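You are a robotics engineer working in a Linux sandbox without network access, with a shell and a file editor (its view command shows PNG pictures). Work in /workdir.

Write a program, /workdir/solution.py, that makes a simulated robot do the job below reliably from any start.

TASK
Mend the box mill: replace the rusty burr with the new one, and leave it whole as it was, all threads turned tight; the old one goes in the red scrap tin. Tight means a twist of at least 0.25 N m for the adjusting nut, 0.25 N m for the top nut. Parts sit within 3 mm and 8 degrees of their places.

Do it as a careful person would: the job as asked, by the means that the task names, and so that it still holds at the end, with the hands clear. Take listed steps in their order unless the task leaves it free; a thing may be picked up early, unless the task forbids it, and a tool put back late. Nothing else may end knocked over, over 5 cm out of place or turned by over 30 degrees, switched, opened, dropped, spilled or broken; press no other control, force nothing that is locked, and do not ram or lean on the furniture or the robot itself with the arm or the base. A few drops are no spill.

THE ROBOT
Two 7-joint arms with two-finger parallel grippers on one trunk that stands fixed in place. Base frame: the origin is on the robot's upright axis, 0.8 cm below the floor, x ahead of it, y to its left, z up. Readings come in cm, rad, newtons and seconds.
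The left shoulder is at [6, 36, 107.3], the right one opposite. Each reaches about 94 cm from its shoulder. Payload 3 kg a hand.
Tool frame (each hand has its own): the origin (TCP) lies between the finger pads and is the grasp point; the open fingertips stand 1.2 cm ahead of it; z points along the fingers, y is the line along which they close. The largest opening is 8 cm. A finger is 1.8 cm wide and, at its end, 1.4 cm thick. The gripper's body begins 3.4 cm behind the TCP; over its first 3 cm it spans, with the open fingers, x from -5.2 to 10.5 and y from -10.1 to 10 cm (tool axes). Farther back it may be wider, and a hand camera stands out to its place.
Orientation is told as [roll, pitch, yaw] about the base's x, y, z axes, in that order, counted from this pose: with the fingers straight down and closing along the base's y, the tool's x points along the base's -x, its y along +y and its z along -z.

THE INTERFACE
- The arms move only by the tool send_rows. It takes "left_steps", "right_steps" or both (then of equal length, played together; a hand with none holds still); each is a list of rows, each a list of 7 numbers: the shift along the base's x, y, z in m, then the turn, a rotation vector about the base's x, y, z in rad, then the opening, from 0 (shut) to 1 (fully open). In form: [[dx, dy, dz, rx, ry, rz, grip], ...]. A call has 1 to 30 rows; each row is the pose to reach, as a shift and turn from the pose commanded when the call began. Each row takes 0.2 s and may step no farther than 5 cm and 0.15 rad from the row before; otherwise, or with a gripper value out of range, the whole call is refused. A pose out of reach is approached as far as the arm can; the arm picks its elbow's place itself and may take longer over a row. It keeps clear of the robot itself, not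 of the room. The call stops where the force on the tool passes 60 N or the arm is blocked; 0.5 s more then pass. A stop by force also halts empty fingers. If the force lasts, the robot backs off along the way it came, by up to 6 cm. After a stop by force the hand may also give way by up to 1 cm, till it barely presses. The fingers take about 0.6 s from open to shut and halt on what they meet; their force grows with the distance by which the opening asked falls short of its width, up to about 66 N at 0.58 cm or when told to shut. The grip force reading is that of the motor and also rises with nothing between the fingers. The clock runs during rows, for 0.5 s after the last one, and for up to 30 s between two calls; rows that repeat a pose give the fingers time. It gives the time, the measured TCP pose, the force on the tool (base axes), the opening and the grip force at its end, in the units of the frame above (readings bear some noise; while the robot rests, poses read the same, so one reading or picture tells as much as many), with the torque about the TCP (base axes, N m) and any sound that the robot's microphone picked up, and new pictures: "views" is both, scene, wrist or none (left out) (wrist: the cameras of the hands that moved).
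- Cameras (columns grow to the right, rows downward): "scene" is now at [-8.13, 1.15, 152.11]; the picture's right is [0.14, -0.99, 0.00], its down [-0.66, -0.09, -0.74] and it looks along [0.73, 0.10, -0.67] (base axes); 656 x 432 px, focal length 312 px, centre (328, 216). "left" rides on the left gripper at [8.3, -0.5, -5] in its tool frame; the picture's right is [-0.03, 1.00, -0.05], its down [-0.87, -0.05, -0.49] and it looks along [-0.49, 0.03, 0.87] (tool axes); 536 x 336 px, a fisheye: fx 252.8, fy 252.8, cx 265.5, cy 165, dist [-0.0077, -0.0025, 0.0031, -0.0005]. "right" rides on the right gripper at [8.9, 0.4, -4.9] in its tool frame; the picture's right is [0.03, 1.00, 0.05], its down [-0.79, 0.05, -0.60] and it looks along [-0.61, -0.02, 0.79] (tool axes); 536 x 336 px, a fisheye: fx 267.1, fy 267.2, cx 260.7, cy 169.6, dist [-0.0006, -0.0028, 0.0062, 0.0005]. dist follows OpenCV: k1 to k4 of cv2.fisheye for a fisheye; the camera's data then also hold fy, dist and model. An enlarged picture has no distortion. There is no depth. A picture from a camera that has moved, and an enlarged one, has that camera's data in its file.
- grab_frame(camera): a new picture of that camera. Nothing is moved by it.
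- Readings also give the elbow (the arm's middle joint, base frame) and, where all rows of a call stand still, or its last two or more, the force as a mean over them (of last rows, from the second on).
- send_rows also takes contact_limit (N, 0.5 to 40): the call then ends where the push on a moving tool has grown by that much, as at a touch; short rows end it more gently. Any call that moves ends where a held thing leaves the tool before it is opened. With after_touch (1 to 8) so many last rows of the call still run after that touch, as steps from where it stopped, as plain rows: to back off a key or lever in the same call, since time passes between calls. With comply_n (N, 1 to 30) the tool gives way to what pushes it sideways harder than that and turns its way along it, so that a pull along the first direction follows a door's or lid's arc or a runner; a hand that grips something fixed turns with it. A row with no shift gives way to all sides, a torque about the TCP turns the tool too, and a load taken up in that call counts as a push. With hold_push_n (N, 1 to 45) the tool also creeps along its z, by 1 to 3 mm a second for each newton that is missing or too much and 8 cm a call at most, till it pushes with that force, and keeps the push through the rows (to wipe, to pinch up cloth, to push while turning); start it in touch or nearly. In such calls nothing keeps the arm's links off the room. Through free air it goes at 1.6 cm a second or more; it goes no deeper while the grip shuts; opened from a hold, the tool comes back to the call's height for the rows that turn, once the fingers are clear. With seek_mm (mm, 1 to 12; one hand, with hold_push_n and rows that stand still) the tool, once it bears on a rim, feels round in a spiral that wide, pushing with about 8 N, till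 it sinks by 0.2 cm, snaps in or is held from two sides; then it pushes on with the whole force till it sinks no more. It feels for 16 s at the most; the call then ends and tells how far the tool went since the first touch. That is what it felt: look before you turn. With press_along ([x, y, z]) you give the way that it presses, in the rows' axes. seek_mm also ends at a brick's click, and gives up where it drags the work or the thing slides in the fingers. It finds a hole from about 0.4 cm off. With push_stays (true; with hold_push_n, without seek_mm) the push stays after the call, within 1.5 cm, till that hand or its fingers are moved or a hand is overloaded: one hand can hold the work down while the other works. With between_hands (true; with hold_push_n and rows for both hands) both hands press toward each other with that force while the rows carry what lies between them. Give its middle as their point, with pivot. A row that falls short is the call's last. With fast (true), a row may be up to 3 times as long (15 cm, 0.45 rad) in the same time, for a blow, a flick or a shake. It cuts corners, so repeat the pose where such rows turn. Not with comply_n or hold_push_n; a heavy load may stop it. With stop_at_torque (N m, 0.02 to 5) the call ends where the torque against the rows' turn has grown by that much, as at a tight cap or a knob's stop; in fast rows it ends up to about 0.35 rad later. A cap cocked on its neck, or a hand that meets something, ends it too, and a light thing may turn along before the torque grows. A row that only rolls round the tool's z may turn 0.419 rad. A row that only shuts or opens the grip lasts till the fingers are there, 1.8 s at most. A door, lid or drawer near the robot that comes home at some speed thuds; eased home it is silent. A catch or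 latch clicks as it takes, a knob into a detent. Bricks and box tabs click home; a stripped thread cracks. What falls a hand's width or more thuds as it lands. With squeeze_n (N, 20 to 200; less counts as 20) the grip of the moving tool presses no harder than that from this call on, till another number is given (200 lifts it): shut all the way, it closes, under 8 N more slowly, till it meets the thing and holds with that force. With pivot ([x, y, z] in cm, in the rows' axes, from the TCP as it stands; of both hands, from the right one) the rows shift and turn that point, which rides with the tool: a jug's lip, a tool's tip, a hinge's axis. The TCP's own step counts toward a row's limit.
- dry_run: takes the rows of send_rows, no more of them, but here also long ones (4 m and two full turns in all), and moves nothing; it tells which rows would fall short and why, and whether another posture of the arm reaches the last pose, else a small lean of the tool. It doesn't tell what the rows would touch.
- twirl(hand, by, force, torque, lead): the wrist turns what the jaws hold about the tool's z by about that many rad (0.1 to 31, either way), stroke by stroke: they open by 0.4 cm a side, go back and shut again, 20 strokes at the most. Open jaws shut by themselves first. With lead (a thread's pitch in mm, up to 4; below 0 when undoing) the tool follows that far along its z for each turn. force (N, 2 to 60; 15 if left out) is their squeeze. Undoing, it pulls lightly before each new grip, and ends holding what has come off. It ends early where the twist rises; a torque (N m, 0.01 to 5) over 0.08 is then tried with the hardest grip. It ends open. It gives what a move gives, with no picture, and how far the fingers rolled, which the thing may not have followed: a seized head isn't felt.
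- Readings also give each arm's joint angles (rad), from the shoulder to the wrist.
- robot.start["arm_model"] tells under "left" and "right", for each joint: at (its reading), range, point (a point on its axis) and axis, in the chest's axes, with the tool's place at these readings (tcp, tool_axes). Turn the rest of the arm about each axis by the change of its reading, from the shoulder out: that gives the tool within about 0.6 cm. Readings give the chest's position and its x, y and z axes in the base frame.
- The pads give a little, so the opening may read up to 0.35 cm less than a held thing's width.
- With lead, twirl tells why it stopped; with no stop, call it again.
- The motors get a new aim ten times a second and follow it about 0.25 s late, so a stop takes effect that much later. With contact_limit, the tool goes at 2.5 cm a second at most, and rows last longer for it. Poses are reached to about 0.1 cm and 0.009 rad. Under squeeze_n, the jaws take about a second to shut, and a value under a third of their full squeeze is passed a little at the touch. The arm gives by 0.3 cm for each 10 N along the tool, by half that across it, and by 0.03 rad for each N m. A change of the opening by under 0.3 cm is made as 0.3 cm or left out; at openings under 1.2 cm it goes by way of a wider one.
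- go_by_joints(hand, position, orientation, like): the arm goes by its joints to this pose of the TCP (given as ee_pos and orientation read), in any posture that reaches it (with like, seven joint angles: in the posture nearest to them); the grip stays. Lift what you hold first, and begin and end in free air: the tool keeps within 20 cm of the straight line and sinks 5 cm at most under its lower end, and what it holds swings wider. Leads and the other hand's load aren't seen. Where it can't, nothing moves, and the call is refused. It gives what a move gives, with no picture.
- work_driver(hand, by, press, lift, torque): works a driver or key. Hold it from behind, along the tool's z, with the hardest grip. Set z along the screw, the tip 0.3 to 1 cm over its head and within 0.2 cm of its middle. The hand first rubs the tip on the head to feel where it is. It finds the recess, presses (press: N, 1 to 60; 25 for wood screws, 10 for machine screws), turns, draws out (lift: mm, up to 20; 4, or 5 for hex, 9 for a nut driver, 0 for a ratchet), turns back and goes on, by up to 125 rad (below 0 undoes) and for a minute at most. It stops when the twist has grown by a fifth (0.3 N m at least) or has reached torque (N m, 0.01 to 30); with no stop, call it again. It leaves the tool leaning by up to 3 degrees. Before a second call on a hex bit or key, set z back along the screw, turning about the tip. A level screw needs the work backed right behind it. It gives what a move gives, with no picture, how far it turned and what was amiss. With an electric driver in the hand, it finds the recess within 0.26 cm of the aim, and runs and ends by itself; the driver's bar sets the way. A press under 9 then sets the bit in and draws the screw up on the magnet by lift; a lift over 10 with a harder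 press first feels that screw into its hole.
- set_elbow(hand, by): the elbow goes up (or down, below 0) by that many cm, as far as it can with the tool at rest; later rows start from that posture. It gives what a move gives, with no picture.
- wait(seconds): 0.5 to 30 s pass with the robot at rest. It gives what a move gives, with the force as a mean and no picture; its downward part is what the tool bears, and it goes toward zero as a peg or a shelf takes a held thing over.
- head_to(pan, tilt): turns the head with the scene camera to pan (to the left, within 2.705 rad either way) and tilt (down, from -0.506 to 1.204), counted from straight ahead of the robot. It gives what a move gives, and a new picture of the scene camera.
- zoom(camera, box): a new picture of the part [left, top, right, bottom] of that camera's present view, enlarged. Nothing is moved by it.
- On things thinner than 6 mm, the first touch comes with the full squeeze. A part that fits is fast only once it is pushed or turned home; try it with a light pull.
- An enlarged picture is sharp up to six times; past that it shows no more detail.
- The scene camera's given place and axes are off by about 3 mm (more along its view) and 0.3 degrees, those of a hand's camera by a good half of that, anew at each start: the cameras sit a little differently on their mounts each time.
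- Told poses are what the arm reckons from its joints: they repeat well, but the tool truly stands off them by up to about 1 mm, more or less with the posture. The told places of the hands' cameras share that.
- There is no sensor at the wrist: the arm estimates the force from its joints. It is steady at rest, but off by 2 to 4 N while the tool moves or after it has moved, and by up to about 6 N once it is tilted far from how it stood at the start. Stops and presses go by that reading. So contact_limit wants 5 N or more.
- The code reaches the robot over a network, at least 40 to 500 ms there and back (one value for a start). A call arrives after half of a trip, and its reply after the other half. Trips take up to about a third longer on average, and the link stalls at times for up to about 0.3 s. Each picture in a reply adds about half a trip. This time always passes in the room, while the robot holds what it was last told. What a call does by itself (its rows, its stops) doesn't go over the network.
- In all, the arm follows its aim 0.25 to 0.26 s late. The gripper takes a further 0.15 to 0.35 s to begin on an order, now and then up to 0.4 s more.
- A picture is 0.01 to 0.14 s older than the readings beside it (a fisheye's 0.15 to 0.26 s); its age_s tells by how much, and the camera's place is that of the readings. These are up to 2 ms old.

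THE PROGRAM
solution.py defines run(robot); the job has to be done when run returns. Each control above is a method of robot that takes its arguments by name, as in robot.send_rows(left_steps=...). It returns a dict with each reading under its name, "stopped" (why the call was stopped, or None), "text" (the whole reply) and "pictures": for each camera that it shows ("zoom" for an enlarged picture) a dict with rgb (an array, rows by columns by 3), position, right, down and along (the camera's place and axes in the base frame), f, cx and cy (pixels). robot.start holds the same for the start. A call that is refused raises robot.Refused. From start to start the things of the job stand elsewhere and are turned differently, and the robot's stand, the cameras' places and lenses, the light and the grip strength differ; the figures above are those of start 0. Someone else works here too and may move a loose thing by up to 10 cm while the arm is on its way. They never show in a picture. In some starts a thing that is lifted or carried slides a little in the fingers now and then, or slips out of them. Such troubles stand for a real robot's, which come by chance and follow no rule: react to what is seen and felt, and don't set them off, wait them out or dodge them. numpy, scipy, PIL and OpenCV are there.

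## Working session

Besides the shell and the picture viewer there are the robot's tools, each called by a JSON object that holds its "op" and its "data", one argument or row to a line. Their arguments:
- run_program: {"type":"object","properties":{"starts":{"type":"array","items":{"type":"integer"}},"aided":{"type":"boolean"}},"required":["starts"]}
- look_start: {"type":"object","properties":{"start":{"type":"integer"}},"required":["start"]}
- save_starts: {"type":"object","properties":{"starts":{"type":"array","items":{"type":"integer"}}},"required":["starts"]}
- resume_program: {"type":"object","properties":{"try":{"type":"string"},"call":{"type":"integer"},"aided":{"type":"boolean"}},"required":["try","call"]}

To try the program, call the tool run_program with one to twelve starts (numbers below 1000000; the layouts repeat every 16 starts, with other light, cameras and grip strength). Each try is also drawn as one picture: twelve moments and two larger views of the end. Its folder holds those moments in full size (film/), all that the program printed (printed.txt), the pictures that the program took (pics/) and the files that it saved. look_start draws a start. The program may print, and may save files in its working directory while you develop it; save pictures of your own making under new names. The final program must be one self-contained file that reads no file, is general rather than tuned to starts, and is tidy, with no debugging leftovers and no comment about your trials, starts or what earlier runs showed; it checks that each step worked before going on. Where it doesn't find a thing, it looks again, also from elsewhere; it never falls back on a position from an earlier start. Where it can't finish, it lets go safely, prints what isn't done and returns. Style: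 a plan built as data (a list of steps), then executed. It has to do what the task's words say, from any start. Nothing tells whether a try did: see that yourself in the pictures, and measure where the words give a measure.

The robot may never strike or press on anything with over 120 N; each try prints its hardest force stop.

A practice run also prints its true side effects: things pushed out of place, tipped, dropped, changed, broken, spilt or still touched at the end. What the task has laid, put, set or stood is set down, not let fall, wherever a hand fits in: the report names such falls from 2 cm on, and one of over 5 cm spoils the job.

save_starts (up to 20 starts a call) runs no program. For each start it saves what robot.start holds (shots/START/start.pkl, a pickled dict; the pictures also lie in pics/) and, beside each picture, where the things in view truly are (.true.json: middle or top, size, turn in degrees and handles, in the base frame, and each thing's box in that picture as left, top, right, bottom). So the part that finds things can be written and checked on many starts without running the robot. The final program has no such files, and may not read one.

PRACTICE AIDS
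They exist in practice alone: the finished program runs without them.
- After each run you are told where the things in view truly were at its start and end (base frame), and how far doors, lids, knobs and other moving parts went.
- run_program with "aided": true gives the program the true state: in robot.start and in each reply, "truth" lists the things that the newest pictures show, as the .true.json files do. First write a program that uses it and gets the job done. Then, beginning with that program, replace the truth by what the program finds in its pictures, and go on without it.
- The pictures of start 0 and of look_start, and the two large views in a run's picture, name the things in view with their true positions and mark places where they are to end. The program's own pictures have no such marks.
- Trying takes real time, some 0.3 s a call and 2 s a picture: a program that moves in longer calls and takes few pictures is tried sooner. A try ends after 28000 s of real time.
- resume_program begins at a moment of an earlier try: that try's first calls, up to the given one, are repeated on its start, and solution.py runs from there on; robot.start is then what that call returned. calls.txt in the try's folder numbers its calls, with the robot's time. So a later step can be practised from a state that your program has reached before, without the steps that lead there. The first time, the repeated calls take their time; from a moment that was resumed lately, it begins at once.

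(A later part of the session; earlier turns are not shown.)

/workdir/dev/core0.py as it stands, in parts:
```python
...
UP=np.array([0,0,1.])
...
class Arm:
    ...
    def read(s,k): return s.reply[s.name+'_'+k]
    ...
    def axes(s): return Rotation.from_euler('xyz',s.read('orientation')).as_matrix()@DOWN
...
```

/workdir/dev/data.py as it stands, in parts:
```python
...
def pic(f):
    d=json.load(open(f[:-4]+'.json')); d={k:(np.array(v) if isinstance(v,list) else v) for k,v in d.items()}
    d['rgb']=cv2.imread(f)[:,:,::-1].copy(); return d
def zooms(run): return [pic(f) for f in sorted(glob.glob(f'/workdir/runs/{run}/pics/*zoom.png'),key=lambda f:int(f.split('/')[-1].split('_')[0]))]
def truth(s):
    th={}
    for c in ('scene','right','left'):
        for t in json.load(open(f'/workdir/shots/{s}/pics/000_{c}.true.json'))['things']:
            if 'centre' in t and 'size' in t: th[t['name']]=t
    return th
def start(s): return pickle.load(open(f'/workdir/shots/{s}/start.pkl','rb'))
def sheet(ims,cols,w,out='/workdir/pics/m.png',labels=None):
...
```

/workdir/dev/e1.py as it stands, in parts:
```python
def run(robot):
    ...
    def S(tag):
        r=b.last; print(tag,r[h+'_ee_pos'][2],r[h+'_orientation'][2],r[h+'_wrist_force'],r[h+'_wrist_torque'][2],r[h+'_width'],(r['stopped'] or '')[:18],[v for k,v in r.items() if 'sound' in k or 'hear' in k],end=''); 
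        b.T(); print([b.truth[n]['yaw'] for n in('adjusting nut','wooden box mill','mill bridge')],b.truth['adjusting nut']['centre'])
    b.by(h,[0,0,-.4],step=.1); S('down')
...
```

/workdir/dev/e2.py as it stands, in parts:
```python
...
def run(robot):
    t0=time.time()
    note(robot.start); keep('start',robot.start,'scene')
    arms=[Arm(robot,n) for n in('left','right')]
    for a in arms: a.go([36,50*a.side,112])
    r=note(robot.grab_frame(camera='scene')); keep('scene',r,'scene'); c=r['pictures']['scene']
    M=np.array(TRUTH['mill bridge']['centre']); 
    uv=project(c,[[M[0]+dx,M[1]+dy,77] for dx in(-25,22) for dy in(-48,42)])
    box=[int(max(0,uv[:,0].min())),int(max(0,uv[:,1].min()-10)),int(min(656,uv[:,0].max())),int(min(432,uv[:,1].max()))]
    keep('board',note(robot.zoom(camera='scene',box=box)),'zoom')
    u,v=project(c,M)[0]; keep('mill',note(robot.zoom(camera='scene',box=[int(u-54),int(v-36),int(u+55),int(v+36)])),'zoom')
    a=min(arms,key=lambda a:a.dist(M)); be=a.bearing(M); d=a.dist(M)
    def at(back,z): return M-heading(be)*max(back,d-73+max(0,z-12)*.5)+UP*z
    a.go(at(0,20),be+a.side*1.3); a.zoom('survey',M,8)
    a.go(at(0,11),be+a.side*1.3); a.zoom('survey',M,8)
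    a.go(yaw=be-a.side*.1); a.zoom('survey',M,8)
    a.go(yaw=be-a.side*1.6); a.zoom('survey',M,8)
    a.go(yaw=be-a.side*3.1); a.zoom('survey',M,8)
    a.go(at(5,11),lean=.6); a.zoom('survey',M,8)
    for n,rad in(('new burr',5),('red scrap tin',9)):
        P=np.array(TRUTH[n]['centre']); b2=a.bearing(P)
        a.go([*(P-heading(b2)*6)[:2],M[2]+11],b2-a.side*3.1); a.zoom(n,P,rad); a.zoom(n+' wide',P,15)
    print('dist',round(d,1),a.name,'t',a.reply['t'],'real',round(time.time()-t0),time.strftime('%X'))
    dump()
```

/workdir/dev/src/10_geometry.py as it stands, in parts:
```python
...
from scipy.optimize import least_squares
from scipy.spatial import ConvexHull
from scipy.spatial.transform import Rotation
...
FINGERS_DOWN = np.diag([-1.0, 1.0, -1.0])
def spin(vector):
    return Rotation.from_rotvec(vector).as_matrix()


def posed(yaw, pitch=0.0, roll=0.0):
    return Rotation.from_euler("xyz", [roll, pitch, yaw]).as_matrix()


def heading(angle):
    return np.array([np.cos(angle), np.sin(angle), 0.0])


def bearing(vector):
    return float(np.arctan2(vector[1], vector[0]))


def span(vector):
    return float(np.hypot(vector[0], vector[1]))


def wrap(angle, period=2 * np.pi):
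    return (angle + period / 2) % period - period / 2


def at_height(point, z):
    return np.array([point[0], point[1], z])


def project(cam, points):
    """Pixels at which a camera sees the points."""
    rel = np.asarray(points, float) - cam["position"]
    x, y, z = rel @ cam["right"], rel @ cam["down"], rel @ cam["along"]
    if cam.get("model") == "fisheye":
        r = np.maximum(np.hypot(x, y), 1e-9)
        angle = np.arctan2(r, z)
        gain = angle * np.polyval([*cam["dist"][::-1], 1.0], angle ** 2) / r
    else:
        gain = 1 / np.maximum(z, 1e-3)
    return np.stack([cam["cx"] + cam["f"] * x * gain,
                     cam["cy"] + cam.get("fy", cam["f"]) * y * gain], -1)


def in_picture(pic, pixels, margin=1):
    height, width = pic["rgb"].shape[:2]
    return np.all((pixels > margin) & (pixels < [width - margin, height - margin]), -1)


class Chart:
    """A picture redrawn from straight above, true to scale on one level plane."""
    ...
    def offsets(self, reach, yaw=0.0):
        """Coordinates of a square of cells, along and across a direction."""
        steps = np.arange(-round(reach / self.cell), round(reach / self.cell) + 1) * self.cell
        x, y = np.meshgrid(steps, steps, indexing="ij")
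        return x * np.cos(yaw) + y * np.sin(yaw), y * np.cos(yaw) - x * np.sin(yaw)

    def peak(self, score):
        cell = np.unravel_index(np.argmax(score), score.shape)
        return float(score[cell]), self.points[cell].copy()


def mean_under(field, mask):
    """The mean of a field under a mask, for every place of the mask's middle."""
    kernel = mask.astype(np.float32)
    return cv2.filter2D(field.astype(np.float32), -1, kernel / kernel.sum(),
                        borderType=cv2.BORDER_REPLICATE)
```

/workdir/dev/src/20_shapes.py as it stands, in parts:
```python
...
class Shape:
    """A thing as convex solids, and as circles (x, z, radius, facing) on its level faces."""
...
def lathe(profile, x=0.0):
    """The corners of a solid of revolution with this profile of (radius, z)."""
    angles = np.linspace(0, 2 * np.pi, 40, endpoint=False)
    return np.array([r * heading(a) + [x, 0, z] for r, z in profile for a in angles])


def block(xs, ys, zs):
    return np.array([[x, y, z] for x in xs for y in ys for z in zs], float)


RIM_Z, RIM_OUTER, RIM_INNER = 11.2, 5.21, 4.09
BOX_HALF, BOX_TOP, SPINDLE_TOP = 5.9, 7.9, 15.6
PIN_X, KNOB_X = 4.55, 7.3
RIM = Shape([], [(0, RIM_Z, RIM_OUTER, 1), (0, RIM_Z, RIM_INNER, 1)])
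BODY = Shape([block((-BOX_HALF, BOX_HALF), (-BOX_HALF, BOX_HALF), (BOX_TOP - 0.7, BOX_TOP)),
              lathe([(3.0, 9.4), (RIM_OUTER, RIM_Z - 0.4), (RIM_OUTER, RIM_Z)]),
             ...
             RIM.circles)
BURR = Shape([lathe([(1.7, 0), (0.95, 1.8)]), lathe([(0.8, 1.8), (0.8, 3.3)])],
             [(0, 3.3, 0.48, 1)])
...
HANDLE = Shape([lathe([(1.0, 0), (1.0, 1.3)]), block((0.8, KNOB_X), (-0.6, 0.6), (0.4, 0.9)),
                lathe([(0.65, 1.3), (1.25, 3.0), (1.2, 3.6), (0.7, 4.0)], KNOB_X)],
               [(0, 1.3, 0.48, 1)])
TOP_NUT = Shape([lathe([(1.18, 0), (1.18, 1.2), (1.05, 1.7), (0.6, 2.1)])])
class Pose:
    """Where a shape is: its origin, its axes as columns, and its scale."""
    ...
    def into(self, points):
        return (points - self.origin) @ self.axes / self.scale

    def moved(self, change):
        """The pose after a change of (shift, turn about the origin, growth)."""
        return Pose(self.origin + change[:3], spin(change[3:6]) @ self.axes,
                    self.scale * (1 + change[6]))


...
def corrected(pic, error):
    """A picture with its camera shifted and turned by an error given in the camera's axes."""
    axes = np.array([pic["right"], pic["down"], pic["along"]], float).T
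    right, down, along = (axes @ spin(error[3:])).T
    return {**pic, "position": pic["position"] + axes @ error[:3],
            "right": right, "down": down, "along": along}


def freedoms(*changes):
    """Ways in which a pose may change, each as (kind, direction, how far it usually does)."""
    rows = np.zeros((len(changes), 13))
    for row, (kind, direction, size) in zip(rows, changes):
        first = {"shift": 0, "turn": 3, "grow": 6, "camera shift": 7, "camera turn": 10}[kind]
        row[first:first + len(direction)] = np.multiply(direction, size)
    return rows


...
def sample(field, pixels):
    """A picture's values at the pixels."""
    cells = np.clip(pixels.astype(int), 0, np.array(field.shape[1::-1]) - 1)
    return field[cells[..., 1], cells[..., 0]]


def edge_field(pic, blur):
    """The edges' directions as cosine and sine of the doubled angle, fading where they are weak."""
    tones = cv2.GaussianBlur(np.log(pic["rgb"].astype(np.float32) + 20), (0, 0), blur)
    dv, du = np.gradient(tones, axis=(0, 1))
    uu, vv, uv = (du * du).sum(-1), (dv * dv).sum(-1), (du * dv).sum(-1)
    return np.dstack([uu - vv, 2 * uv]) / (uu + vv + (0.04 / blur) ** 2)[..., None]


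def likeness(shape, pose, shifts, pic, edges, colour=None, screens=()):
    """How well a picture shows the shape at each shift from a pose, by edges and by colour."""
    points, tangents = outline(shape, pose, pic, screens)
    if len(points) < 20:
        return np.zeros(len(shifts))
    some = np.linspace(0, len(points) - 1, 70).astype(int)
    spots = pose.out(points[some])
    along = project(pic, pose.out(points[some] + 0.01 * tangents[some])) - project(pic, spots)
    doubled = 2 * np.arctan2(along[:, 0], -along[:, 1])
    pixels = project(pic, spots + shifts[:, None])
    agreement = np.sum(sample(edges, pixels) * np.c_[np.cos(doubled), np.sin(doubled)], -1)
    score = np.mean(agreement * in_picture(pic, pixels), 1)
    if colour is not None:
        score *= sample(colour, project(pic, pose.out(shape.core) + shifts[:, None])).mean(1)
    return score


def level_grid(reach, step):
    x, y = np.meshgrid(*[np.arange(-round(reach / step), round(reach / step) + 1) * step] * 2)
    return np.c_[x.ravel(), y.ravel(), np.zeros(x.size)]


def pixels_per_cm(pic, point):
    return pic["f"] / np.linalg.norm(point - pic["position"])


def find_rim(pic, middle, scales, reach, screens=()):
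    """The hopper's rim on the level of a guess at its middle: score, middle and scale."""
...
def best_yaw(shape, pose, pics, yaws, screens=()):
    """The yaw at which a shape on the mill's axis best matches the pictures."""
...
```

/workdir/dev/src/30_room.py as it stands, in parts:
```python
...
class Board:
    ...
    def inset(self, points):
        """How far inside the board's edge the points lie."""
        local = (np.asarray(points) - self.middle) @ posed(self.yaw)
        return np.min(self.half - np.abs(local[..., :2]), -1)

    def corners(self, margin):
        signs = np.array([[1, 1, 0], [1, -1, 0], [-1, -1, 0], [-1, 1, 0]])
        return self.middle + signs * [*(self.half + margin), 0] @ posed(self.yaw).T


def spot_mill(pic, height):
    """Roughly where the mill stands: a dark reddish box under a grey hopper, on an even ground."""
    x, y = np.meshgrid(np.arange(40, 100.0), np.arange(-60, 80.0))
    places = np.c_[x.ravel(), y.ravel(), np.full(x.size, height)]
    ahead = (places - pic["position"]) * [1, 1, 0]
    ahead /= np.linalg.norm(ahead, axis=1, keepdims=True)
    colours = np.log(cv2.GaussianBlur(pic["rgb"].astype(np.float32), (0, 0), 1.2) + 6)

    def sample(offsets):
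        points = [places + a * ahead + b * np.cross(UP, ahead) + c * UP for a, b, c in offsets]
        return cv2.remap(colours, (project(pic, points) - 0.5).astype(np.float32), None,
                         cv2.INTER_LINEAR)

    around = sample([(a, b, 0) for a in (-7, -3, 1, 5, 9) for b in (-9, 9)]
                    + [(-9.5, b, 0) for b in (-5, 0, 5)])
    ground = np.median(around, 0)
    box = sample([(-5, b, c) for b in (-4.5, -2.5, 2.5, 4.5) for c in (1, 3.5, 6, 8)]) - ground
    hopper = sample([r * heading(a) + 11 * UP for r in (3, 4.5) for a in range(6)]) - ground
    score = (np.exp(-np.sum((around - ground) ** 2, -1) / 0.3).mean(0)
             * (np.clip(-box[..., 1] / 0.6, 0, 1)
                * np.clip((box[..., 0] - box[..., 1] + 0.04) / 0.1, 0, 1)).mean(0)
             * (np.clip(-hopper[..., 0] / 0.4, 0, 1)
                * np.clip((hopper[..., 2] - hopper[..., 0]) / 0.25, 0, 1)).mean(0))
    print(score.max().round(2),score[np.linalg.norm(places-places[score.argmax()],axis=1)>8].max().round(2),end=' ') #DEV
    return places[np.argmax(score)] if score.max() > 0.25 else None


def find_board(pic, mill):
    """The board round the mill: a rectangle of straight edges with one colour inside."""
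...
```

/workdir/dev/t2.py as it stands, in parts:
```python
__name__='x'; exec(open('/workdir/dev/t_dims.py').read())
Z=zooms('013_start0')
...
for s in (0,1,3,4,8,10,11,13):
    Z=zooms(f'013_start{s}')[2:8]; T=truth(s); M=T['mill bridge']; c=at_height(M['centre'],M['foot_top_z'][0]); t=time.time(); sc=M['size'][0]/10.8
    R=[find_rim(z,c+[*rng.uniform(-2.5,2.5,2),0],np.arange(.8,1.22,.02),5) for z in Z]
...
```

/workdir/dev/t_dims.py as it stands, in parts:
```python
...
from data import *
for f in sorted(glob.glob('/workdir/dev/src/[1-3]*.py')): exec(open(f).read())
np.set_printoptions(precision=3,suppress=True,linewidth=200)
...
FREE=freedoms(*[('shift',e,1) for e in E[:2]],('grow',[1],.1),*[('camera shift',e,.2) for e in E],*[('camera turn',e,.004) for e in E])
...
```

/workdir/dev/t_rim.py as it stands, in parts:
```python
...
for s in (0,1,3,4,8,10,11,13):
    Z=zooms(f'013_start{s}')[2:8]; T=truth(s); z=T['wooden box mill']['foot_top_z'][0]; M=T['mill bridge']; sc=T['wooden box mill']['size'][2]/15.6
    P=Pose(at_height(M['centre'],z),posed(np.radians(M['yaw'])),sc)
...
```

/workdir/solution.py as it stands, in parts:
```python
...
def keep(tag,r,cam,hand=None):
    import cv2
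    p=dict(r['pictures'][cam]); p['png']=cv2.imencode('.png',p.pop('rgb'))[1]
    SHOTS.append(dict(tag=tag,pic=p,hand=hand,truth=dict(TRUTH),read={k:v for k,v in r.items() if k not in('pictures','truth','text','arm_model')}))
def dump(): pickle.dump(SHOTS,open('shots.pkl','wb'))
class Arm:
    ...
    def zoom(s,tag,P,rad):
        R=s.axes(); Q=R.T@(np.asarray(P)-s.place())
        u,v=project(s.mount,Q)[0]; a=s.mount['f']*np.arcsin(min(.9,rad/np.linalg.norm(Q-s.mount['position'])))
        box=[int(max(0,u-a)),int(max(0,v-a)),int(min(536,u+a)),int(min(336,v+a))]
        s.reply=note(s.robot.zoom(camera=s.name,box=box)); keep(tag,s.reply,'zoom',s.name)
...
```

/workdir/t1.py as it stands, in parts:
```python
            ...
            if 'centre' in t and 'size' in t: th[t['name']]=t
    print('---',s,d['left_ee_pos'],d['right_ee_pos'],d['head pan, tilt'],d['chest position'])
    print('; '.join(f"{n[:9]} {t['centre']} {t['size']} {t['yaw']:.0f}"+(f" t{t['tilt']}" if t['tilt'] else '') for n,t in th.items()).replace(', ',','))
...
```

View /workdir/pics/m.png

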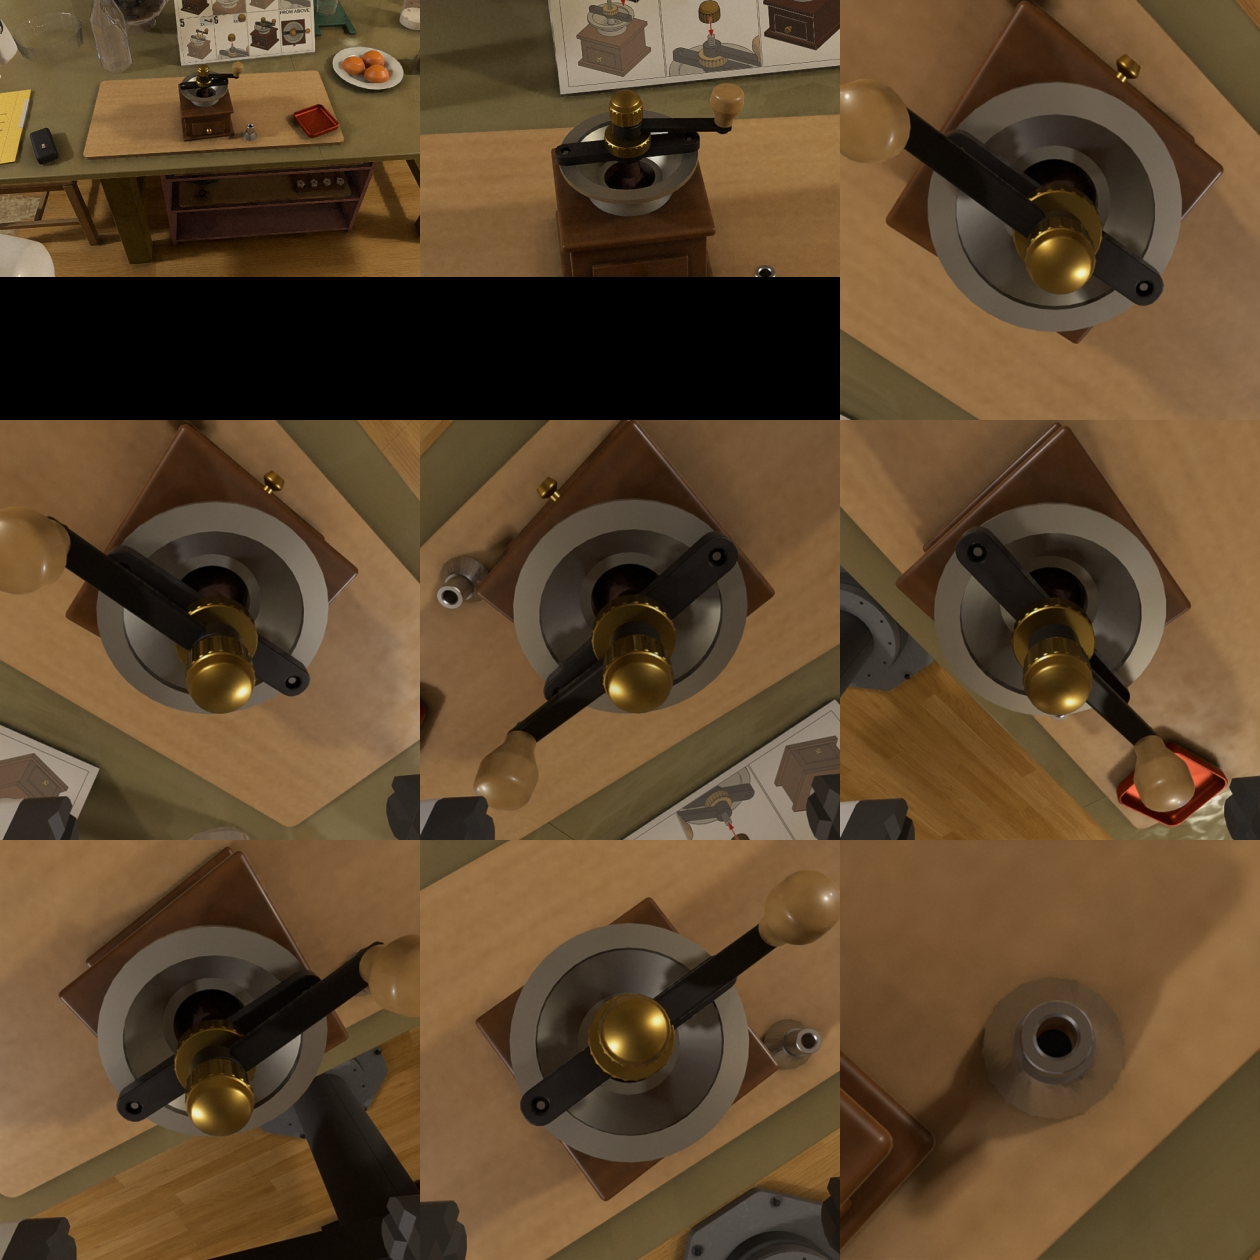

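```bash
cd /workdir && for r in 006 007 009 010 011 012; do echo $r $(ls runs/${r}_start0/pics/*zoom.png 2>/dev/null| xargs -n1 basename | cut -c1-3 | tr '\n' ' '); done; cat > /tmp/a.py <<'E'
__name__='x'; exec(open('/workdir/dev/t_dims.py').read())
for s in (0,1,3,4,8,10,11,13):
    Z=zooms(f'013_start{s}')[2:8]; T=truth(s); z=T['wooden box mill']['foot_top_z'][0]; M=T['mill bridge']; sc=T['wooden box mill']['size'][2]/15.6
    P=Pose(at_height(M['centre'],z),posed(np.radians(M['yaw'])),sc)
    f=Fit(RIM,P,Z,FREE); P=f.pose; Z=[corrected(z,f.camera_error) for z in Z]
    F=[edge_field(z,1.5) for z in Z]; res=[]
    for h in np.arange(5.2,6,.05):
        for top in np.arange(7.4,9.2,.1):
            sh=Shape([block((-h,h),(-h,h),(top-.05,top))])
            res.append((sum(likeness(sh,P,np.zeros((1,3)),z,e,screens=[(Shape([BODY.solids[1]]),P)])[0] for z,e in zip(Z,F))/6,h,top))
    print(s,round(P.scale,3),round(sc,3),np.array(sorted(res)[::-1][:3]).ravel(),T['wooden box mill']['size'])
E
python3 /tmp/a.py
```

```text
006 065 073 076 077 079 083 085 090 091
007 094 105
009 196 201 208 211 216 223 226 229 231 235
010 239 243 250 252 258
011
012
[62.923 16.911 77.98 ] 1.0755936924331044 [-0.112  0.248 -0.343 -0.002  0.002  0.002]
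0 1.074 1.071 [0.699 5.55  7.9   0.694 5.65  7.7   0.691 5.55  8.   ] [12.7, 13.6, 16.7]
1 1.039 1.032 [0.689 5.65  7.7   0.689 5.65  7.6   0.68  5.6   7.9  ] [12.2, 13.1, 16.1]
3 1.028 1.032 [0.686 5.65  7.8   0.681 5.6   7.7   0.676 5.6   7.8  ] [12.1, 13.0, 16.1]
4 0.921 0.923 [0.69  5.65  7.6   0.682 5.65  7.7   0.676 5.65  7.8  ] [10.9, 11.7, 14.4]
8 0.926 0.929 [0.645 5.65  7.6   0.638 5.5   8.    0.634 5.65  7.8  ] [11.0, 11.8, 14.5]
10 1.005 1.006 [0.657 5.7   7.6   0.652 5.7   7.5   0.637 5.7   7.4  ] [11.9, 12.7, 15.7]
11 1.078 1.077 [0.741 5.7   7.5   0.734 5.75  7.4   0.731 5.7   7.6  ] [12.7, 13.7, 16.8]
13 0.934 0.929 [0.648 5.75  7.4   0.631 5.6   7.7   0.625 5.7   7.6  ] [11.0, 11.8, 14.5]basename: missing operand
Try 'basename --help' for more information.
basename: missing operand
Try 'basename --help' for more information.
```

```bash
cd /workdir && cat > /tmp/a.py <<'E'
import sys; sys.path.insert(0,'/workdir/dev')
from data import *
N='006/065 006/083 006/085 006/090 007/094 009/201 009/216 009/226 009/229 009/231 010/239 010/243 010/250 010/252 010/258'.split()
sheet([pic('/workdir/runs/%s_start0/pics/%s_zoom.png'%tuple(n.split('/')))['rgb']*1.3 for n in N],5,250,labels=N)
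E
python3 /tmp/a.py; grep -h -i "dry" -r runs/*/printed.txt | head -3; cat runs/012_start0/printed.txt | cut -c1-400 | tail -8; cat runs/011_start0/printed.txt | cut -c1-420 | tail -12
```

```text
c 91.74 -0.653 [-0.5, -1.4, -0.2] 0.77 3.58  [][177.0, 2.0, 2.0] [63.1, 16.7, 91.5]
d 91.74 -0.63 [-0.2, -0.8, 0.5] -0.54 3.56  [][178.0, 2.0, 2.0] [63.1, 16.7, 91.5]
d 91.74 -0.565 [0.2, -0.4, 0.2] -0.3 3.56  [][-179.0, 2.0, 2.0] [63.1, 16.7, 91.5]
d 91.74 -0.501 [0.7, -1.3, 0.6] -0.24 3.56  [][-175.0, 2.0, 2.0] [63.1, 16.7, 91.5]
d 91.74 -0.436 [1.1, 1.2, 0.4] 0.11 3.56  [][-171.0, 2.0, 2.0] [63.1, 16.7, 91.5]
d 91.74 -0.372 [0.0, -2.5, 2.3] 0.02 3.56  [][-167.0, 2.0, 2.0] [63.1, 16.7, 91.5]
d 91.74 -0.313 [-0.7, 0.8, 0.9] 0.05 3.56  [][-164.0, 2.0, 2.0] [63.1, 16.7, 91.5]
d 91.74 -0.252 [0.3, 2.4, 1.4] 0.03 3.56  [][-161.0, 2.0, 2.0] [63.1, 16.7, 91.5]
a 92.32 -2.653 [-1.2, -0.9, -2.6] -0.03 3.55  [][-160.0, -73.0, -73.0] [62.9, 16.9, 91.5]
a 92.32 -2.772 [-0.6, 0.8, -3.3] 0.01 3.55  [][-167.0, -73.0, -73.0] [62.9, 16.9, 91.5]
a 92.32 -2.894 [-0.5, 0.2, -2.6] 0.06 3.55  [][-174.0, -73.0, -73.0] [62.9, 16.9, 91.5]
a 92.31 -3.011 [0.1, -1.8, -3.8] 0.01 3.55  [][180.0, -73.0, -73.0] [62.9, 16.9, 91.5]
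a 92.31 -3.133 [-0.7, -2.4, -2.4] -0.04 3.55  [][173.0, -73.0, -73.0] [62.9, 16.9, 91.5]
a 92.31 3.028 [-0.3, -2.5, -2.2] -0.01 3.55  [][166.0, -73.0, -73.0] [62.9, 16.9, 91.5]
wait 92.31 3.03 [-0.2, -2.6, -2.1] 0.0 3.55  [][166.0, -73.0, -73.0] [62.9, 16.9, 91.5]
open 92.41 3.03 [-1.2, -0.9, 1.6] -0.06 4.95  [][166.0, -73.0, -73.0] [62.9, 16.9, 91.5]
grip 92.42 3.03 [-1.0, -1.1, 1.4] -0.06 3.52  [][166.0, -73.0, -73.0] [62.9, 16.9, 91.5]
lift 93.55 3.03 [-0.5, -0.7, -13.7] -0.05 3.52  [][166.0, -73.0, -73.0] [63.0, 16.9, 92.6]
    wooden box mill [62.5, 16.8, 87.5] -73.0 0 [79.1, 95.8]
down 92.42 3.03 [0.1, -0.7, -11.3] 0.01 3.52  [][166.0, -73.0, -73.0] [63.0, 16.9, 91.5]
```

View /workdir/pics/m.png

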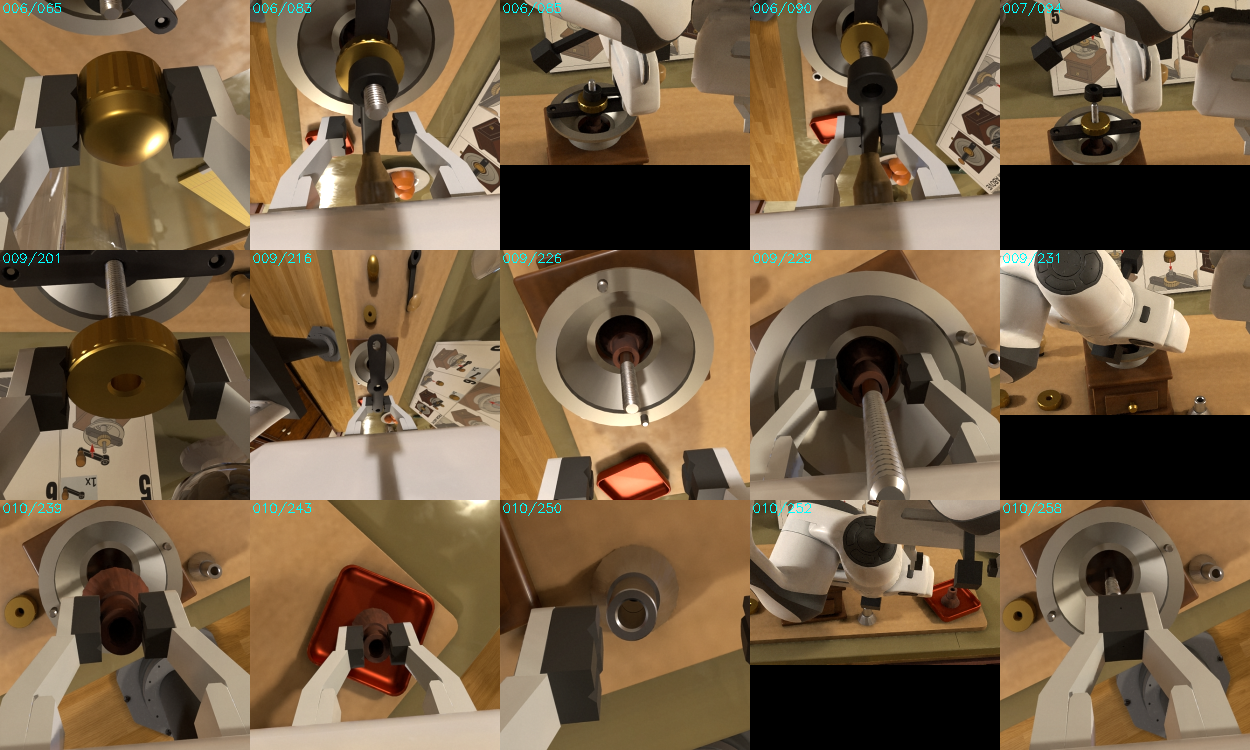

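```bash
cd /workdir && python3 - <<'E'
import re
p='dev/src/20_shapes.py'; s=open(p).read()
s=s.replace("BOX_HALF, BOX_TOP, SPINDLE_TOP = 5.9, 7.9, 15.6","BOX_HALF, BOX_TOP, SPINDLE_TOP = 5.65, 7.8, 15.6")
s=s.replace("(BOX_TOP - 0.7, BOX_TOP)","(BOX_TOP - 0.4, BOX_TOP)")
s=s.replace('''BURR = Shape(''','''BULK = Shape([block((-6.2, 6.2), (-7.0, 7.0), (0, BOX_TOP)), lathe([(5.5, BOX_TOP), (5.5, 11.8)])])
BURR = Shape(''')
s=s.replace('''    def moved(self, change):''','''    def seen_from(self, frame):
        return Pose(frame.into(self.origin), frame.axes.T @ self.axes, self.scale)

    def carried_by(self, frame):
        return Pose(frame.out(self.origin), frame.axes @ self.axes, self.scale)

    def moved(self, change):''')
open(p,'w').write(s)
p='dev/src/30_room.py'; s=open(p).read()
s='\n'.join(l for l in s.split('\n') if not l.endswith('#DEV'))
s=s.replace('''    def corners(self, margin):''','''    def grid(self, step):
        points = self.middle + level_grid(self.half.max(), step) @ posed(self.yaw).T
        return points[self.inset(points) > 1]

    def corners(self, margin):''')
s=s.replace("def sample(offsets)","def colours_at(offsets)").replace("= sample(","= colours_at(").replace("                    + [(-9.5","                        + [(-9.5")
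open(p,'w').write(s)
E
cat > dev/src/35_things.py <<'E'

# ---------------------------------------------------------------- loose things on the board

MATERIALS = {
    "brass": lambda red, green, blue: (green - blue - 0.2) / 0.25,
    "iron": lambda red, green, blue: np.minimum(-red - 0.5, blue - red - 0.1) / 0.25,
    "steel": lambda red, green, blue: (blue - red - 0.1) / 0.25,
    "rust": lambda red, green, blue: np.minimum(-green - 0.3, 2 * (red - green) + 0.2) / 0.25,
    "red": lambda red, green, blue: (red - green - 0.3) / 0.3,
    "board": lambda red, green, blue: 2 - np.maximum(abs(red - green), abs(green - blue)) / 0.12,
}
TIN_HALF, TIN_TOP, TIN_FLOOR = 4.5, 1.6, 0.4
TIN = Shape([block((-TIN_HALF, TIN_HALF), (-TIN_HALF, TIN_HALF), (0, TIN_TOP))])


def colour_map(pic, board, material, screens=()):
    """How much each pixel looks like a material, judged against the board's colour."""
    tones = np.log(cv2.GaussianBlur(pic["rgb"].astype(np.float32), (0, 0), 1.2) + 6)
    free = np.ones(tones.shape[:2], np.uint8)
    for shape, pose in screens:
        for solid in shape.solids:
            pixels = np.clip(project(pic, pose.out(solid)), -9999, 9999).astype(np.int32)
            cv2.fillConvexPoly(free, cv2.convexHull(pixels), 0)
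    pixels = project(pic, board.grid(0.7))
    pixels = pixels[in_picture(pic, pixels) & (sample(free, pixels) > 0)]
    ground = np.median(sample(tones, pixels) if len(pixels) > 30 else tones.reshape(-1, 3), 0)
    return free * np.clip(MATERIALS[material](*np.moveaxis(tones - ground, -1, 0)), 0, 1)


def patches(pic, colour, middle, reach, radius):
    """Places on a level where a colour forms a patch of about that radius, the best first."""
    chart = Chart(pic, middle, (reach, reach), 0.3)
    field = sample(colour, project(pic, chart.points)) * chart.seen
    out = np.hypot(*chart.offsets(1.4 * radius + 2.6))
    score = (mean_under(field, out < radius)
             - 1.5 * mean_under(field, np.abs(out - 1.4 * radius - 2) < 0.5))
    found = []
    while len(found) < 4 and score.max() > 0.2:
        found.append(chart.peak(score)[1])
        score[np.linalg.norm(chart.points - found[-1], axis=-1) < 2 * radius + 2] = 0
    return found


def find_tin(pic, colour, guess):
    """The tin as the rectangle round the red patch near a guess."""
    chart = Chart(pic, guess + 0.8 * TIN_TOP * UP, (11, 11), 0.15)
    red = (sample(colour, project(pic, chart.points)) * chart.seen > 0.5).astype(np.uint8)
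    red = cv2.morphologyEx(red, cv2.MORPH_CLOSE, np.ones((5, 5), np.uint8))
    contours = cv2.findContours(red.T.copy(), cv2.RETR_EXTERNAL, cv2.CHAIN_APPROX_NONE)[0]
    if not contours:
        return None
    middle, sides, angle = max(map(cv2.minAreaRect, contours), key=lambda box: min(box[1]))
    halves = np.array(sides) * chart.cell / 2
    if halves.min() < 0.7 * TIN_HALF or halves.max() > 1.4 * TIN_HALF:
        return None
    origin = at_height(chart.points[0, 0, :2] + np.array(middle) * chart.cell, guess[2])
    return Pose(origin, posed(np.radians(angle)), halves.mean() / TIN_HALF)

E
cat > dev/t_things.py <<'E'
import sys,os,time; sys.path.insert(0,'/workdir/dev')
from data import *
for f in sorted(glob.glob('/workdir/dev/src/[1-3]*.py')): exec(open(f).read())
np.set_printoptions(precision=2,suppress=True,linewidth=200)
ims=[]
for s in (0,1,3,4,8,10,11,13):
    Z=zooms(f'013_start{s}'); T=truth(s); z=T['wooden box mill']['foot_top_z'][0]; M=T['mill bridge']; sc=T['wooden box mill']['size'][2]/15.6
    P=Pose(at_height(M['centre'],z),posed(np.radians(M['yaw'])),sc)
    B=find_board(Z[0],P.origin); on=lambda h:Pose(P.out([0,0,h]),P.axes,sc)
    scr=[(BULK,P),(HANDLE,on(13.1)),(TOP_NUT,on(14.4))]
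    c=colour_map(Z[0],B,'steel',scr); r=colour_map(Z[0],B,'red',scr); b=colour_map(Z[0],B,'board',scr)
    nb=np.array(T['new burr']['centre']) if 'new burr' in T else np.zeros(3); tin=np.array(T['red scrap tin']['centre']) if 'red scrap tin' in T else np.zeros(3)
    pt=patches(Z[0],r,B.middle+UP,38,3.5); tp=find_tin(Z[0],r,at_height(pt[0],z))
    print(s,[(round(span(p-nb),1),round(float(B.inset(p)))) for p in patches(Z[0],c,B.middle+UP*1.2,38,1.1)],[round(span(p-tin),1) for p in pt],tp and (tp.origin-tin,tp.scale),T.get('red scrap tin',{}).get('size'))
    ims+=[np.dstack([r,b*.5,c])*255]
    if len(Z)>8: ims+=[np.hstack([Z[8]['rgb'],np.dstack([colour_map(Z[8],B,k) for k in('rust','iron','steel')])*255])]
sheet(ims,4,300)
E
python3 dev/t_things.py
```

```text
0 [(1.9, 2), (36.9, -5), (40.9, -7), (34.3, -5)] [1.0] (array([-0.87,  0.24, -0.8 ]), np.float64(1.0400629043579102)) [8.9, 8.9, 1.7]
1 [(2.6, 3), (53.3, -17), (22.7, -10), (25.4, -2)] [1.3] (array([-1.57,  0.36, -0.9 ]), np.float64(1.0846163749694826)) [9.2, 9.2, 1.7]
3 [(1.9, 5), (21.0, -13), (32.7, 0), (21.9, 0)] [0.8, 42.8] (array([-0.61, -0.21, -0.8 ]), np.float64(1.064735730489095)) [9.0, 9.0, 1.6]
4 [(0.7, 1), (36.5, -1), (56.3, -24), (11.0, -5)] [0.5, 41.2] (array([-0.24, -0.34, -0.8 ]), np.float64(1.0835488955179848)) [9.3, 9.3, 1.6]
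8 [(1.9, 1), (45.3, -19), (36.0, -5), (18.7, -15)] [1.9, 25.9, 40.9, 43.4] (array([-1.24,  1.47, -0.8 ]), np.float64(1.0336381594340007)) [8.7, 8.7, 1.6]
10 [(40.7, -9), (1.8, 10), (47.8, -11), (40.5, -7)] [1.0, 24.5] (array([-0.64,  0.46, -0.8 ]), np.float64(0.993274148305257)) [8.4, 8.4, 1.6]
11 [(1.4, 2), (33.5, -8), (41.2, -17), (38.6, -12)] [72.1, 40.6] (array([71.65,  0.22, 77.3 ]), np.float64(1.1251819610595701)) None
13 [(1.0, 1), (48.4, -21), (30.9, -3), (26.6, -4)] [0.6] (array([-0.73,  0.28, -0.8 ]), np.float64(1.1166666666666667)) [9.7, 9.7, 1.5]
```

View /workdir/pics/m.png

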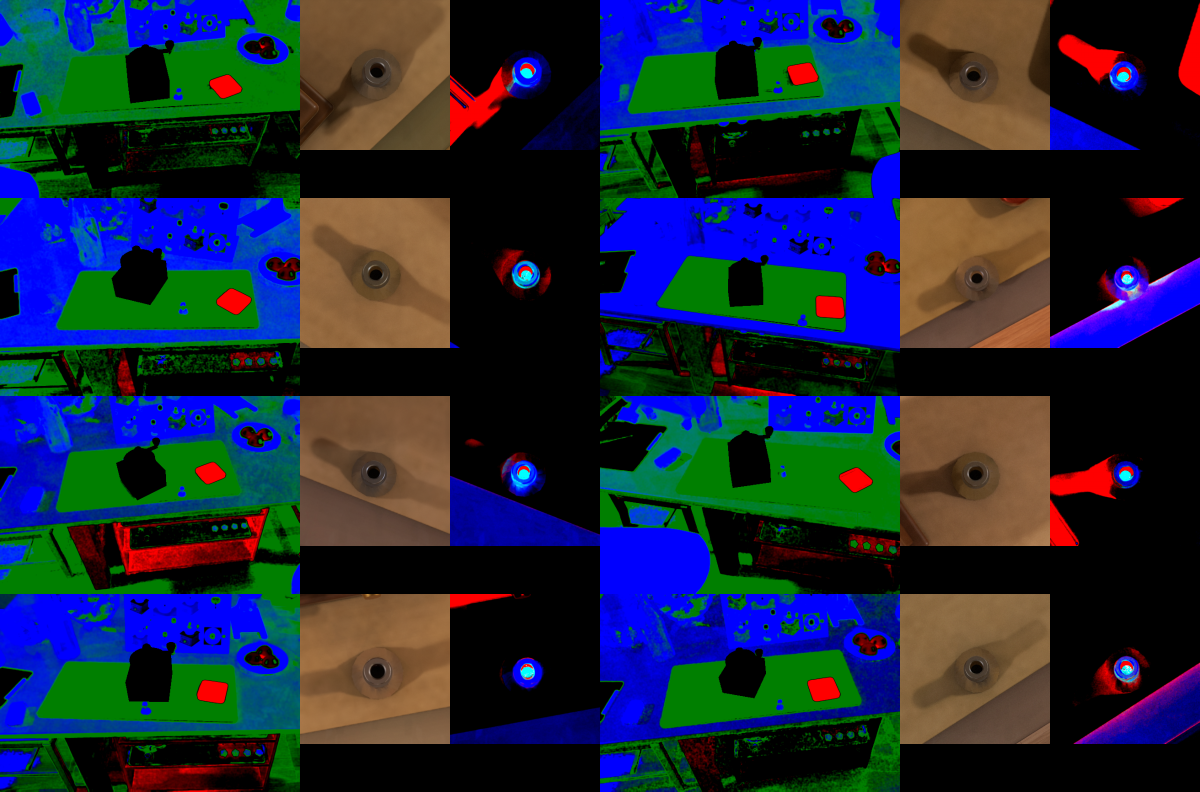

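```bash
cd /workdir && python3 - <<'E'
p='dev/src/35_things.py'; s=open(p).read()
s=s.replace('''def patches(pic, colour, middle, reach, radius):
    """Places on a level where a colour forms a patch of about that radius, the best first."""
    chart = Chart(pic, middle, (reach, reach), 0.3)
    field = sample(colour, project(pic, chart.points)) * chart.seen
''','''def patches(pic, colour, board, radius):
    """Places on or by the board where a colour forms a patch of about that radius, best first."""
    chart = Chart(pic, board.middle + UP, (32, 46), 0.3)
    field = (sample(colour, project(pic, chart.points)) * chart.seen
             * np.where(board.inset(chart.points) > 0, 1, 0.4))
''')
s=s.replace('''    while len(found) < 4 and score.max() > 0.2:
        found.append(chart.peak(score)[1])
        score[np.linalg.norm(chart.points - found[-1], axis=-1) < 2 * radius + 2] = 0''','''    while len(found) < 3 and score.max() > 0.15:
        found.append(chart.peak(score)[1] - UP)
        score[np.linalg.norm(chart.points - found[-1], axis=-1) < 2 * radius + 2] = 0''')
open(p,'w').write(s)
E
cat > dev/src/40_arm.py <<'E'

# ---------------------------------------------------------------- the arm
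# A stance is (x, y, z, yaw, lean) of the tool. A lean tips the wrist toward the yaw's heading,
# which brings the hand camera to the upper side.

WRIST_RANGE = (-3.45, 1.85)
LONGEST_STRETCH = 70.5
FINGERTIP = 1.22
HAND_BOXES = [((-3.3, -10.3, -11), (3.3, 10.3, -3.4)), ((-5.3, -4.5, -14), (10.8, 4.5, -3.4)),
              ((-7, -7, -34), (7, 7, -11))]


class Trouble(Exception):
    """A step did not work out."""


def stance(point, yaw, lean=0.0):
    return np.array([*point, yaw, lean], float)


def raised(pose, height):
    return pose + [0, 0, height, 0, 0]


def tool_frame(pose):
    return Pose(pose[:3], posed(pose[3], pose[4]) @ FINGERS_DOWN, 1.0)


def line(start, end, pace, turn):
    """Even steps between two stances, none longer than pace (cm) or turn (rad)."""
    change = end - start
    count = int(np.ceil(max(np.linalg.norm(change[:3]) / pace, np.linalg.norm(change[3:]) / turn, 1)))
    return [start + change * k / count for k in range(1, count + 1)]


def zoom_box(cam, points):
    """The part of a camera's view that holds the points."""
    height, width = cam["rgb"].shape[:2]
    side = 60 if cam.get("model") == "fisheye" else 0
    pixels = project(cam, points)
    low = np.clip(pixels.min(0), [side, 0], [width - side - 40, height - 40])
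    high = np.clip(pixels.max(0), low + 40, [width - side, height])
    return [int(value) for value in (*low, *high)]


class Arm:
    """One arm with its hand camera. It keeps count of the stance last commanded."""

    def __init__(self, robot, name):
        self.robot, self.name, self.reply = robot, name, robot.start
        self.side = 1 if name == "left" else -1
        self.shoulder = np.array([6.0, 36.0 * self.side, 107.3])
        self.aim = stance(self.read("ee_pos"), 0.0)
        self.opening = 8.0
        self.mount = robot.start["pictures"][name], self.frame
        self.camera_error = np.zeros(6)

    def read(self, key):
        return self.reply[f"{self.name}_{key}"]

    @property
    def frame(self):
        roll, pitch, yaw = self.read("orientation")
        return Pose(self.read("ee_pos"), posed(yaw, pitch, roll) @ FINGERS_DOWN, 1.0)

    @property
    def measured(self):
        _, lean, yaw = self.read("orientation")
        return stance(self.read("ee_pos"), self.aim[3] + wrap(yaw - self.aim[3]), lean)

    def yaw_for(self, point, wrist):
        """The tool's yaw over a point, with the last joint at that angle."""
        return bearing(point - self.shoulder) + self.side * wrist

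    def wound(self, pose):
        """The stance with its yaw counted so that the last joint is nearest to its middle."""
        middle = self.yaw_for(pose[:3], np.mean(WRIST_RANGE))
        return stance(pose[:3], middle + wrap(pose[3] - middle), pose[4])

    def spare_reach(self, pose):
        along = tool_frame(pose).axes[:, 2]
        wrist = pose[:3] - 21 * along - self.shoulder
        return LONGEST_STRETCH - np.hypot(np.linalg.norm(np.cross(wrist, along)) - 8.8, wrist @ along)

    def within_reach(self, pose):
        while self.spare_reach(pose) < 1:
            pose = pose - stance(0.5 * heading(bearing(pose[:3] - self.shoulder)), 0)
        return pose

    def ease(self, pose, opening, obstacles):
        """The least margin that a stance leaves to the arm's limits and to things around."""
        wrist = self.side * (pose[3] - self.yaw_for(pose[:3], 0))
        local = tool_frame(pose).into(obstacles)
        fingers = ((-1, -opening / 2 - 2, -3.4), (1, opening / 2 + 2, FINGERTIP))
        gaps = [np.linalg.norm(local - np.clip(local, low, high), axis=1).min(initial=99)
                for low, high in [fingers, *HAND_BOXES]]
        return min(*gaps, self.spare_reach(pose),
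                   1 + 8 * min(wrist - WRIST_RANGE[0], WRIST_RANGE[1] - wrist))

    def play(self, path, openings=None, **guards):
        """Run through stances. Tells whether the tool got to the last one."""
        openings = openings or [self.opening] * len(path)
        for first in range(0, len(path), 21):
            poses, rows = path[first:first + 21], []
            for pose, self.opening in zip(poses, openings[first:]):
                turn = (pose[3] - self.aim[3]) * UP
                if abs(pose[4] - self.aim[4]) > 1e-6:
                    change = tool_frame(pose).axes @ tool_frame(self.aim).axes.T
                    turn = Rotation.from_matrix(change).as_rotvec()
                rows.append([*(pose[:3] - self.aim[:3]) / 100, *turn, self.opening / 8])
            self.reply = self.robot.send_rows(**{f"{self.name}_steps": np.array(rows).tolist()}, **guards)
            start, self.aim = self.aim, poses[-1]
            if self.reply["stopped"]:
                self.aim = (start + self.aim) / 2
                self.aim = np.where(np.ptp([start, *poses], axis=0) > 1e-6, self.measured, start)
                return False
            if np.linalg.norm((self.measured - self.aim) * [1, 1, 1, 10, 10]) > 1.0:
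                self.aim = self.measured
                return False
        return True

    def go(self, *poses):
        """Move through free air by way of these stances, and come to rest."""
        for _ in range(3):
            path = [self.aim]
            for pose in poses:
                path += line(path[-1], pose, 3.0, 0.135)
            arrived = self.play(path[1:] + path[-1:])
            if arrived and np.linalg.norm((self.measured - self.aim) * [1, 1, 1, 8, 8]) < 0.2:
                return
            if not arrived and self.reply["stopped"]:
                break
            self.aim, poses = self.measured, poses[-1:]
        raise Trouble(f"the {self.name} arm did not get where it was sent")

    def feel(self, goal, limit=7, pace=0.2):
        """Move toward a stance until something is met. Tells how far short the tool stays."""
        for _ in range(5):
            before = self.aim
            if self.play(line(self.aim, goal, pace, 0.1), contact_limit=limit):
                break
            if np.linalg.norm((self.aim - before)[:3]) < 0.3:
                break
        return float(np.linalg.norm((goal - self.measured)[:3]))

    def jaws(self, opening, squeeze=200):
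        self.play([self.aim] * 2, [opening] * 2, squeeze_n=squeeze)
        return self.read("width")

    def regrip(self, pose, opening, squeeze):
        """Open, roll the hand to another stance on the same axis, and shut again."""
        path = [self.aim, *line(self.aim, pose, 0.5, 0.4), pose, pose]
        self.play(path, [opening] * (len(path) - 2) + [0, 0], squeeze_n=squeeze)
        return self.read("width")

    def look(self, point, radius):
        """An enlarged picture of the ball round a point, by the hand camera."""
        pic, then = self.mount
        turn = self.frame.axes @ then.axes.T
        cam = {**pic, "position": self.frame.out(then.into(pic["position"])),
               **{key: turn @ pic[key] for key in ("right", "down", "along")}}
        ball = point + radius * lathe([(np.cos(a), np.sin(a)) for a in np.linspace(-1.4, 1.4, 7)])
        reply = self.robot.zoom(camera=self.name, box=zoom_box(cam, ball))
        return corrected(reply["pictures"]["zoom"], self.camera_error)

    def fingers(self):
        """The fingers and the palm as a shape with its pose, for what they hide."""
        gap = self.read("width") / 2
        finger = np.vstack([block((-1, 1), (gap - 0.1, gap + 1.5), (1.3, -0.9)),
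                            block((-1.2, 1.2), (gap + 0.9, gap + 2.8), (-4.5,))])
        palm = block((-2.4, 2.4), (-6, 6), (-3.5, -5))
        return Shape([finger, finger * [1, -1, 1], palm]), self.frame

    def withdraw(self):
        """Rise and go to the side, out of the head camera's view."""
        self.go(raised(self.aim, max(0.0, 110 - self.aim[2])), stance([36, 50 * self.side, 112], 0))

E
cat > dev/src/50_bench.py <<'E'

# ---------------------------------------------------------------- knowing where things are

GRIP_HEIGHT = 1.42
BURR_LEAN = 0.68
THREAD_PITCH, THREAD_LENGTH = 0.125, 0.7
X_AXIS, Y_AXIS = np.eye(3)[:2]


class Part:
    """A part of the mill: what it is like, how it is held, and where it is now.

    Its place is "mill", "hand", "board", "tin" or "unknown". In the hand, its pose is told in the
    tool's frame.
    """

    def __init__(self, name, shape, material, seat, width, grip=(0, 0, 0), lean=0.0):
        self.name, self.shape, self.material = name, shape, material
        self.seat, self.width, self.grip, self.lean = seat, width, np.array(grip, float), lean
        corners = np.vstack(shape.solids)
        self.middle = (corners.min(0) + corners.max(0)) / 2
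        self.radius = np.linalg.norm(corners - self.middle, axis=1).max()
        self.round, self.threaded = grip[0] == 0, material == "brass"
        self.place, self.pose = "mill", None


def mill_parts():
    parts = [Part("top nut", TOP_NUT, "brass", 14.4, 2.3),
             Part("handle", HANDLE, "iron", 13.1, 1.15, (3.05, 0, 0)),
             Part("adjusting nut", ADJUSTER, "brass", 12.1, 3.3),
             Part("bridge", BRIDGE, "iron", RIM_Z, 1.55, (2.95, 0, 0)),
             Part("rusty burr", BURR, "rust", 7.78, 1.5, (0, 0, 1.9), BURR_LEAN),
             Part("new burr", BURR, "steel", 7.78, 1.5, (0, 0, 1.9), BURR_LEAN)]
    parts[-1].place = "unknown"
    return {part.name: part for part in parts}


def meeting_point(eyes, points):
    """The point nearest to the rays from the eyes through the points, and each ray's miss."""
    rays = (points - eyes) / np.linalg.norm(points - eyes, axis=1, keepdims=True)
    across = np.eye(3) - rays[:, :, None] * rays[:, None]
    point = np.linalg.solve(across.sum(0), np.einsum("nij,nj->i", across, eyes))
    return point, np.linalg.norm(np.einsum("nij,nj->ni", across, point - eyes), axis=1)


def posts(shape, pose):
    """Points that fill the space under a shape, down to its foot."""
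    points = []
    for solid in shape.solids:
        corners = solid[::5] if len(solid) > 8 else solid
        shares = np.linspace(0, 1, 13)[:, None, None, None]
        points.append((shares * corners[:, None] + (1 - shares) * corners).reshape(-1, 3))
    points = np.vstack(points)
    return pose.out(points[np.unique(np.round(points / 0.7), axis=0, return_index=True)[1]])


class Bench:
    """The board with the mill, its parts and the tin, as the cameras show them."""

    def __init__(self, robot):
        self.robot = robot
        self.arms = [Arm(robot, "left"), Arm(robot, "right")]
        self.parts = mill_parts()
        self.arm = self.board = self.mill = self.tin = self.overview = None

    @property
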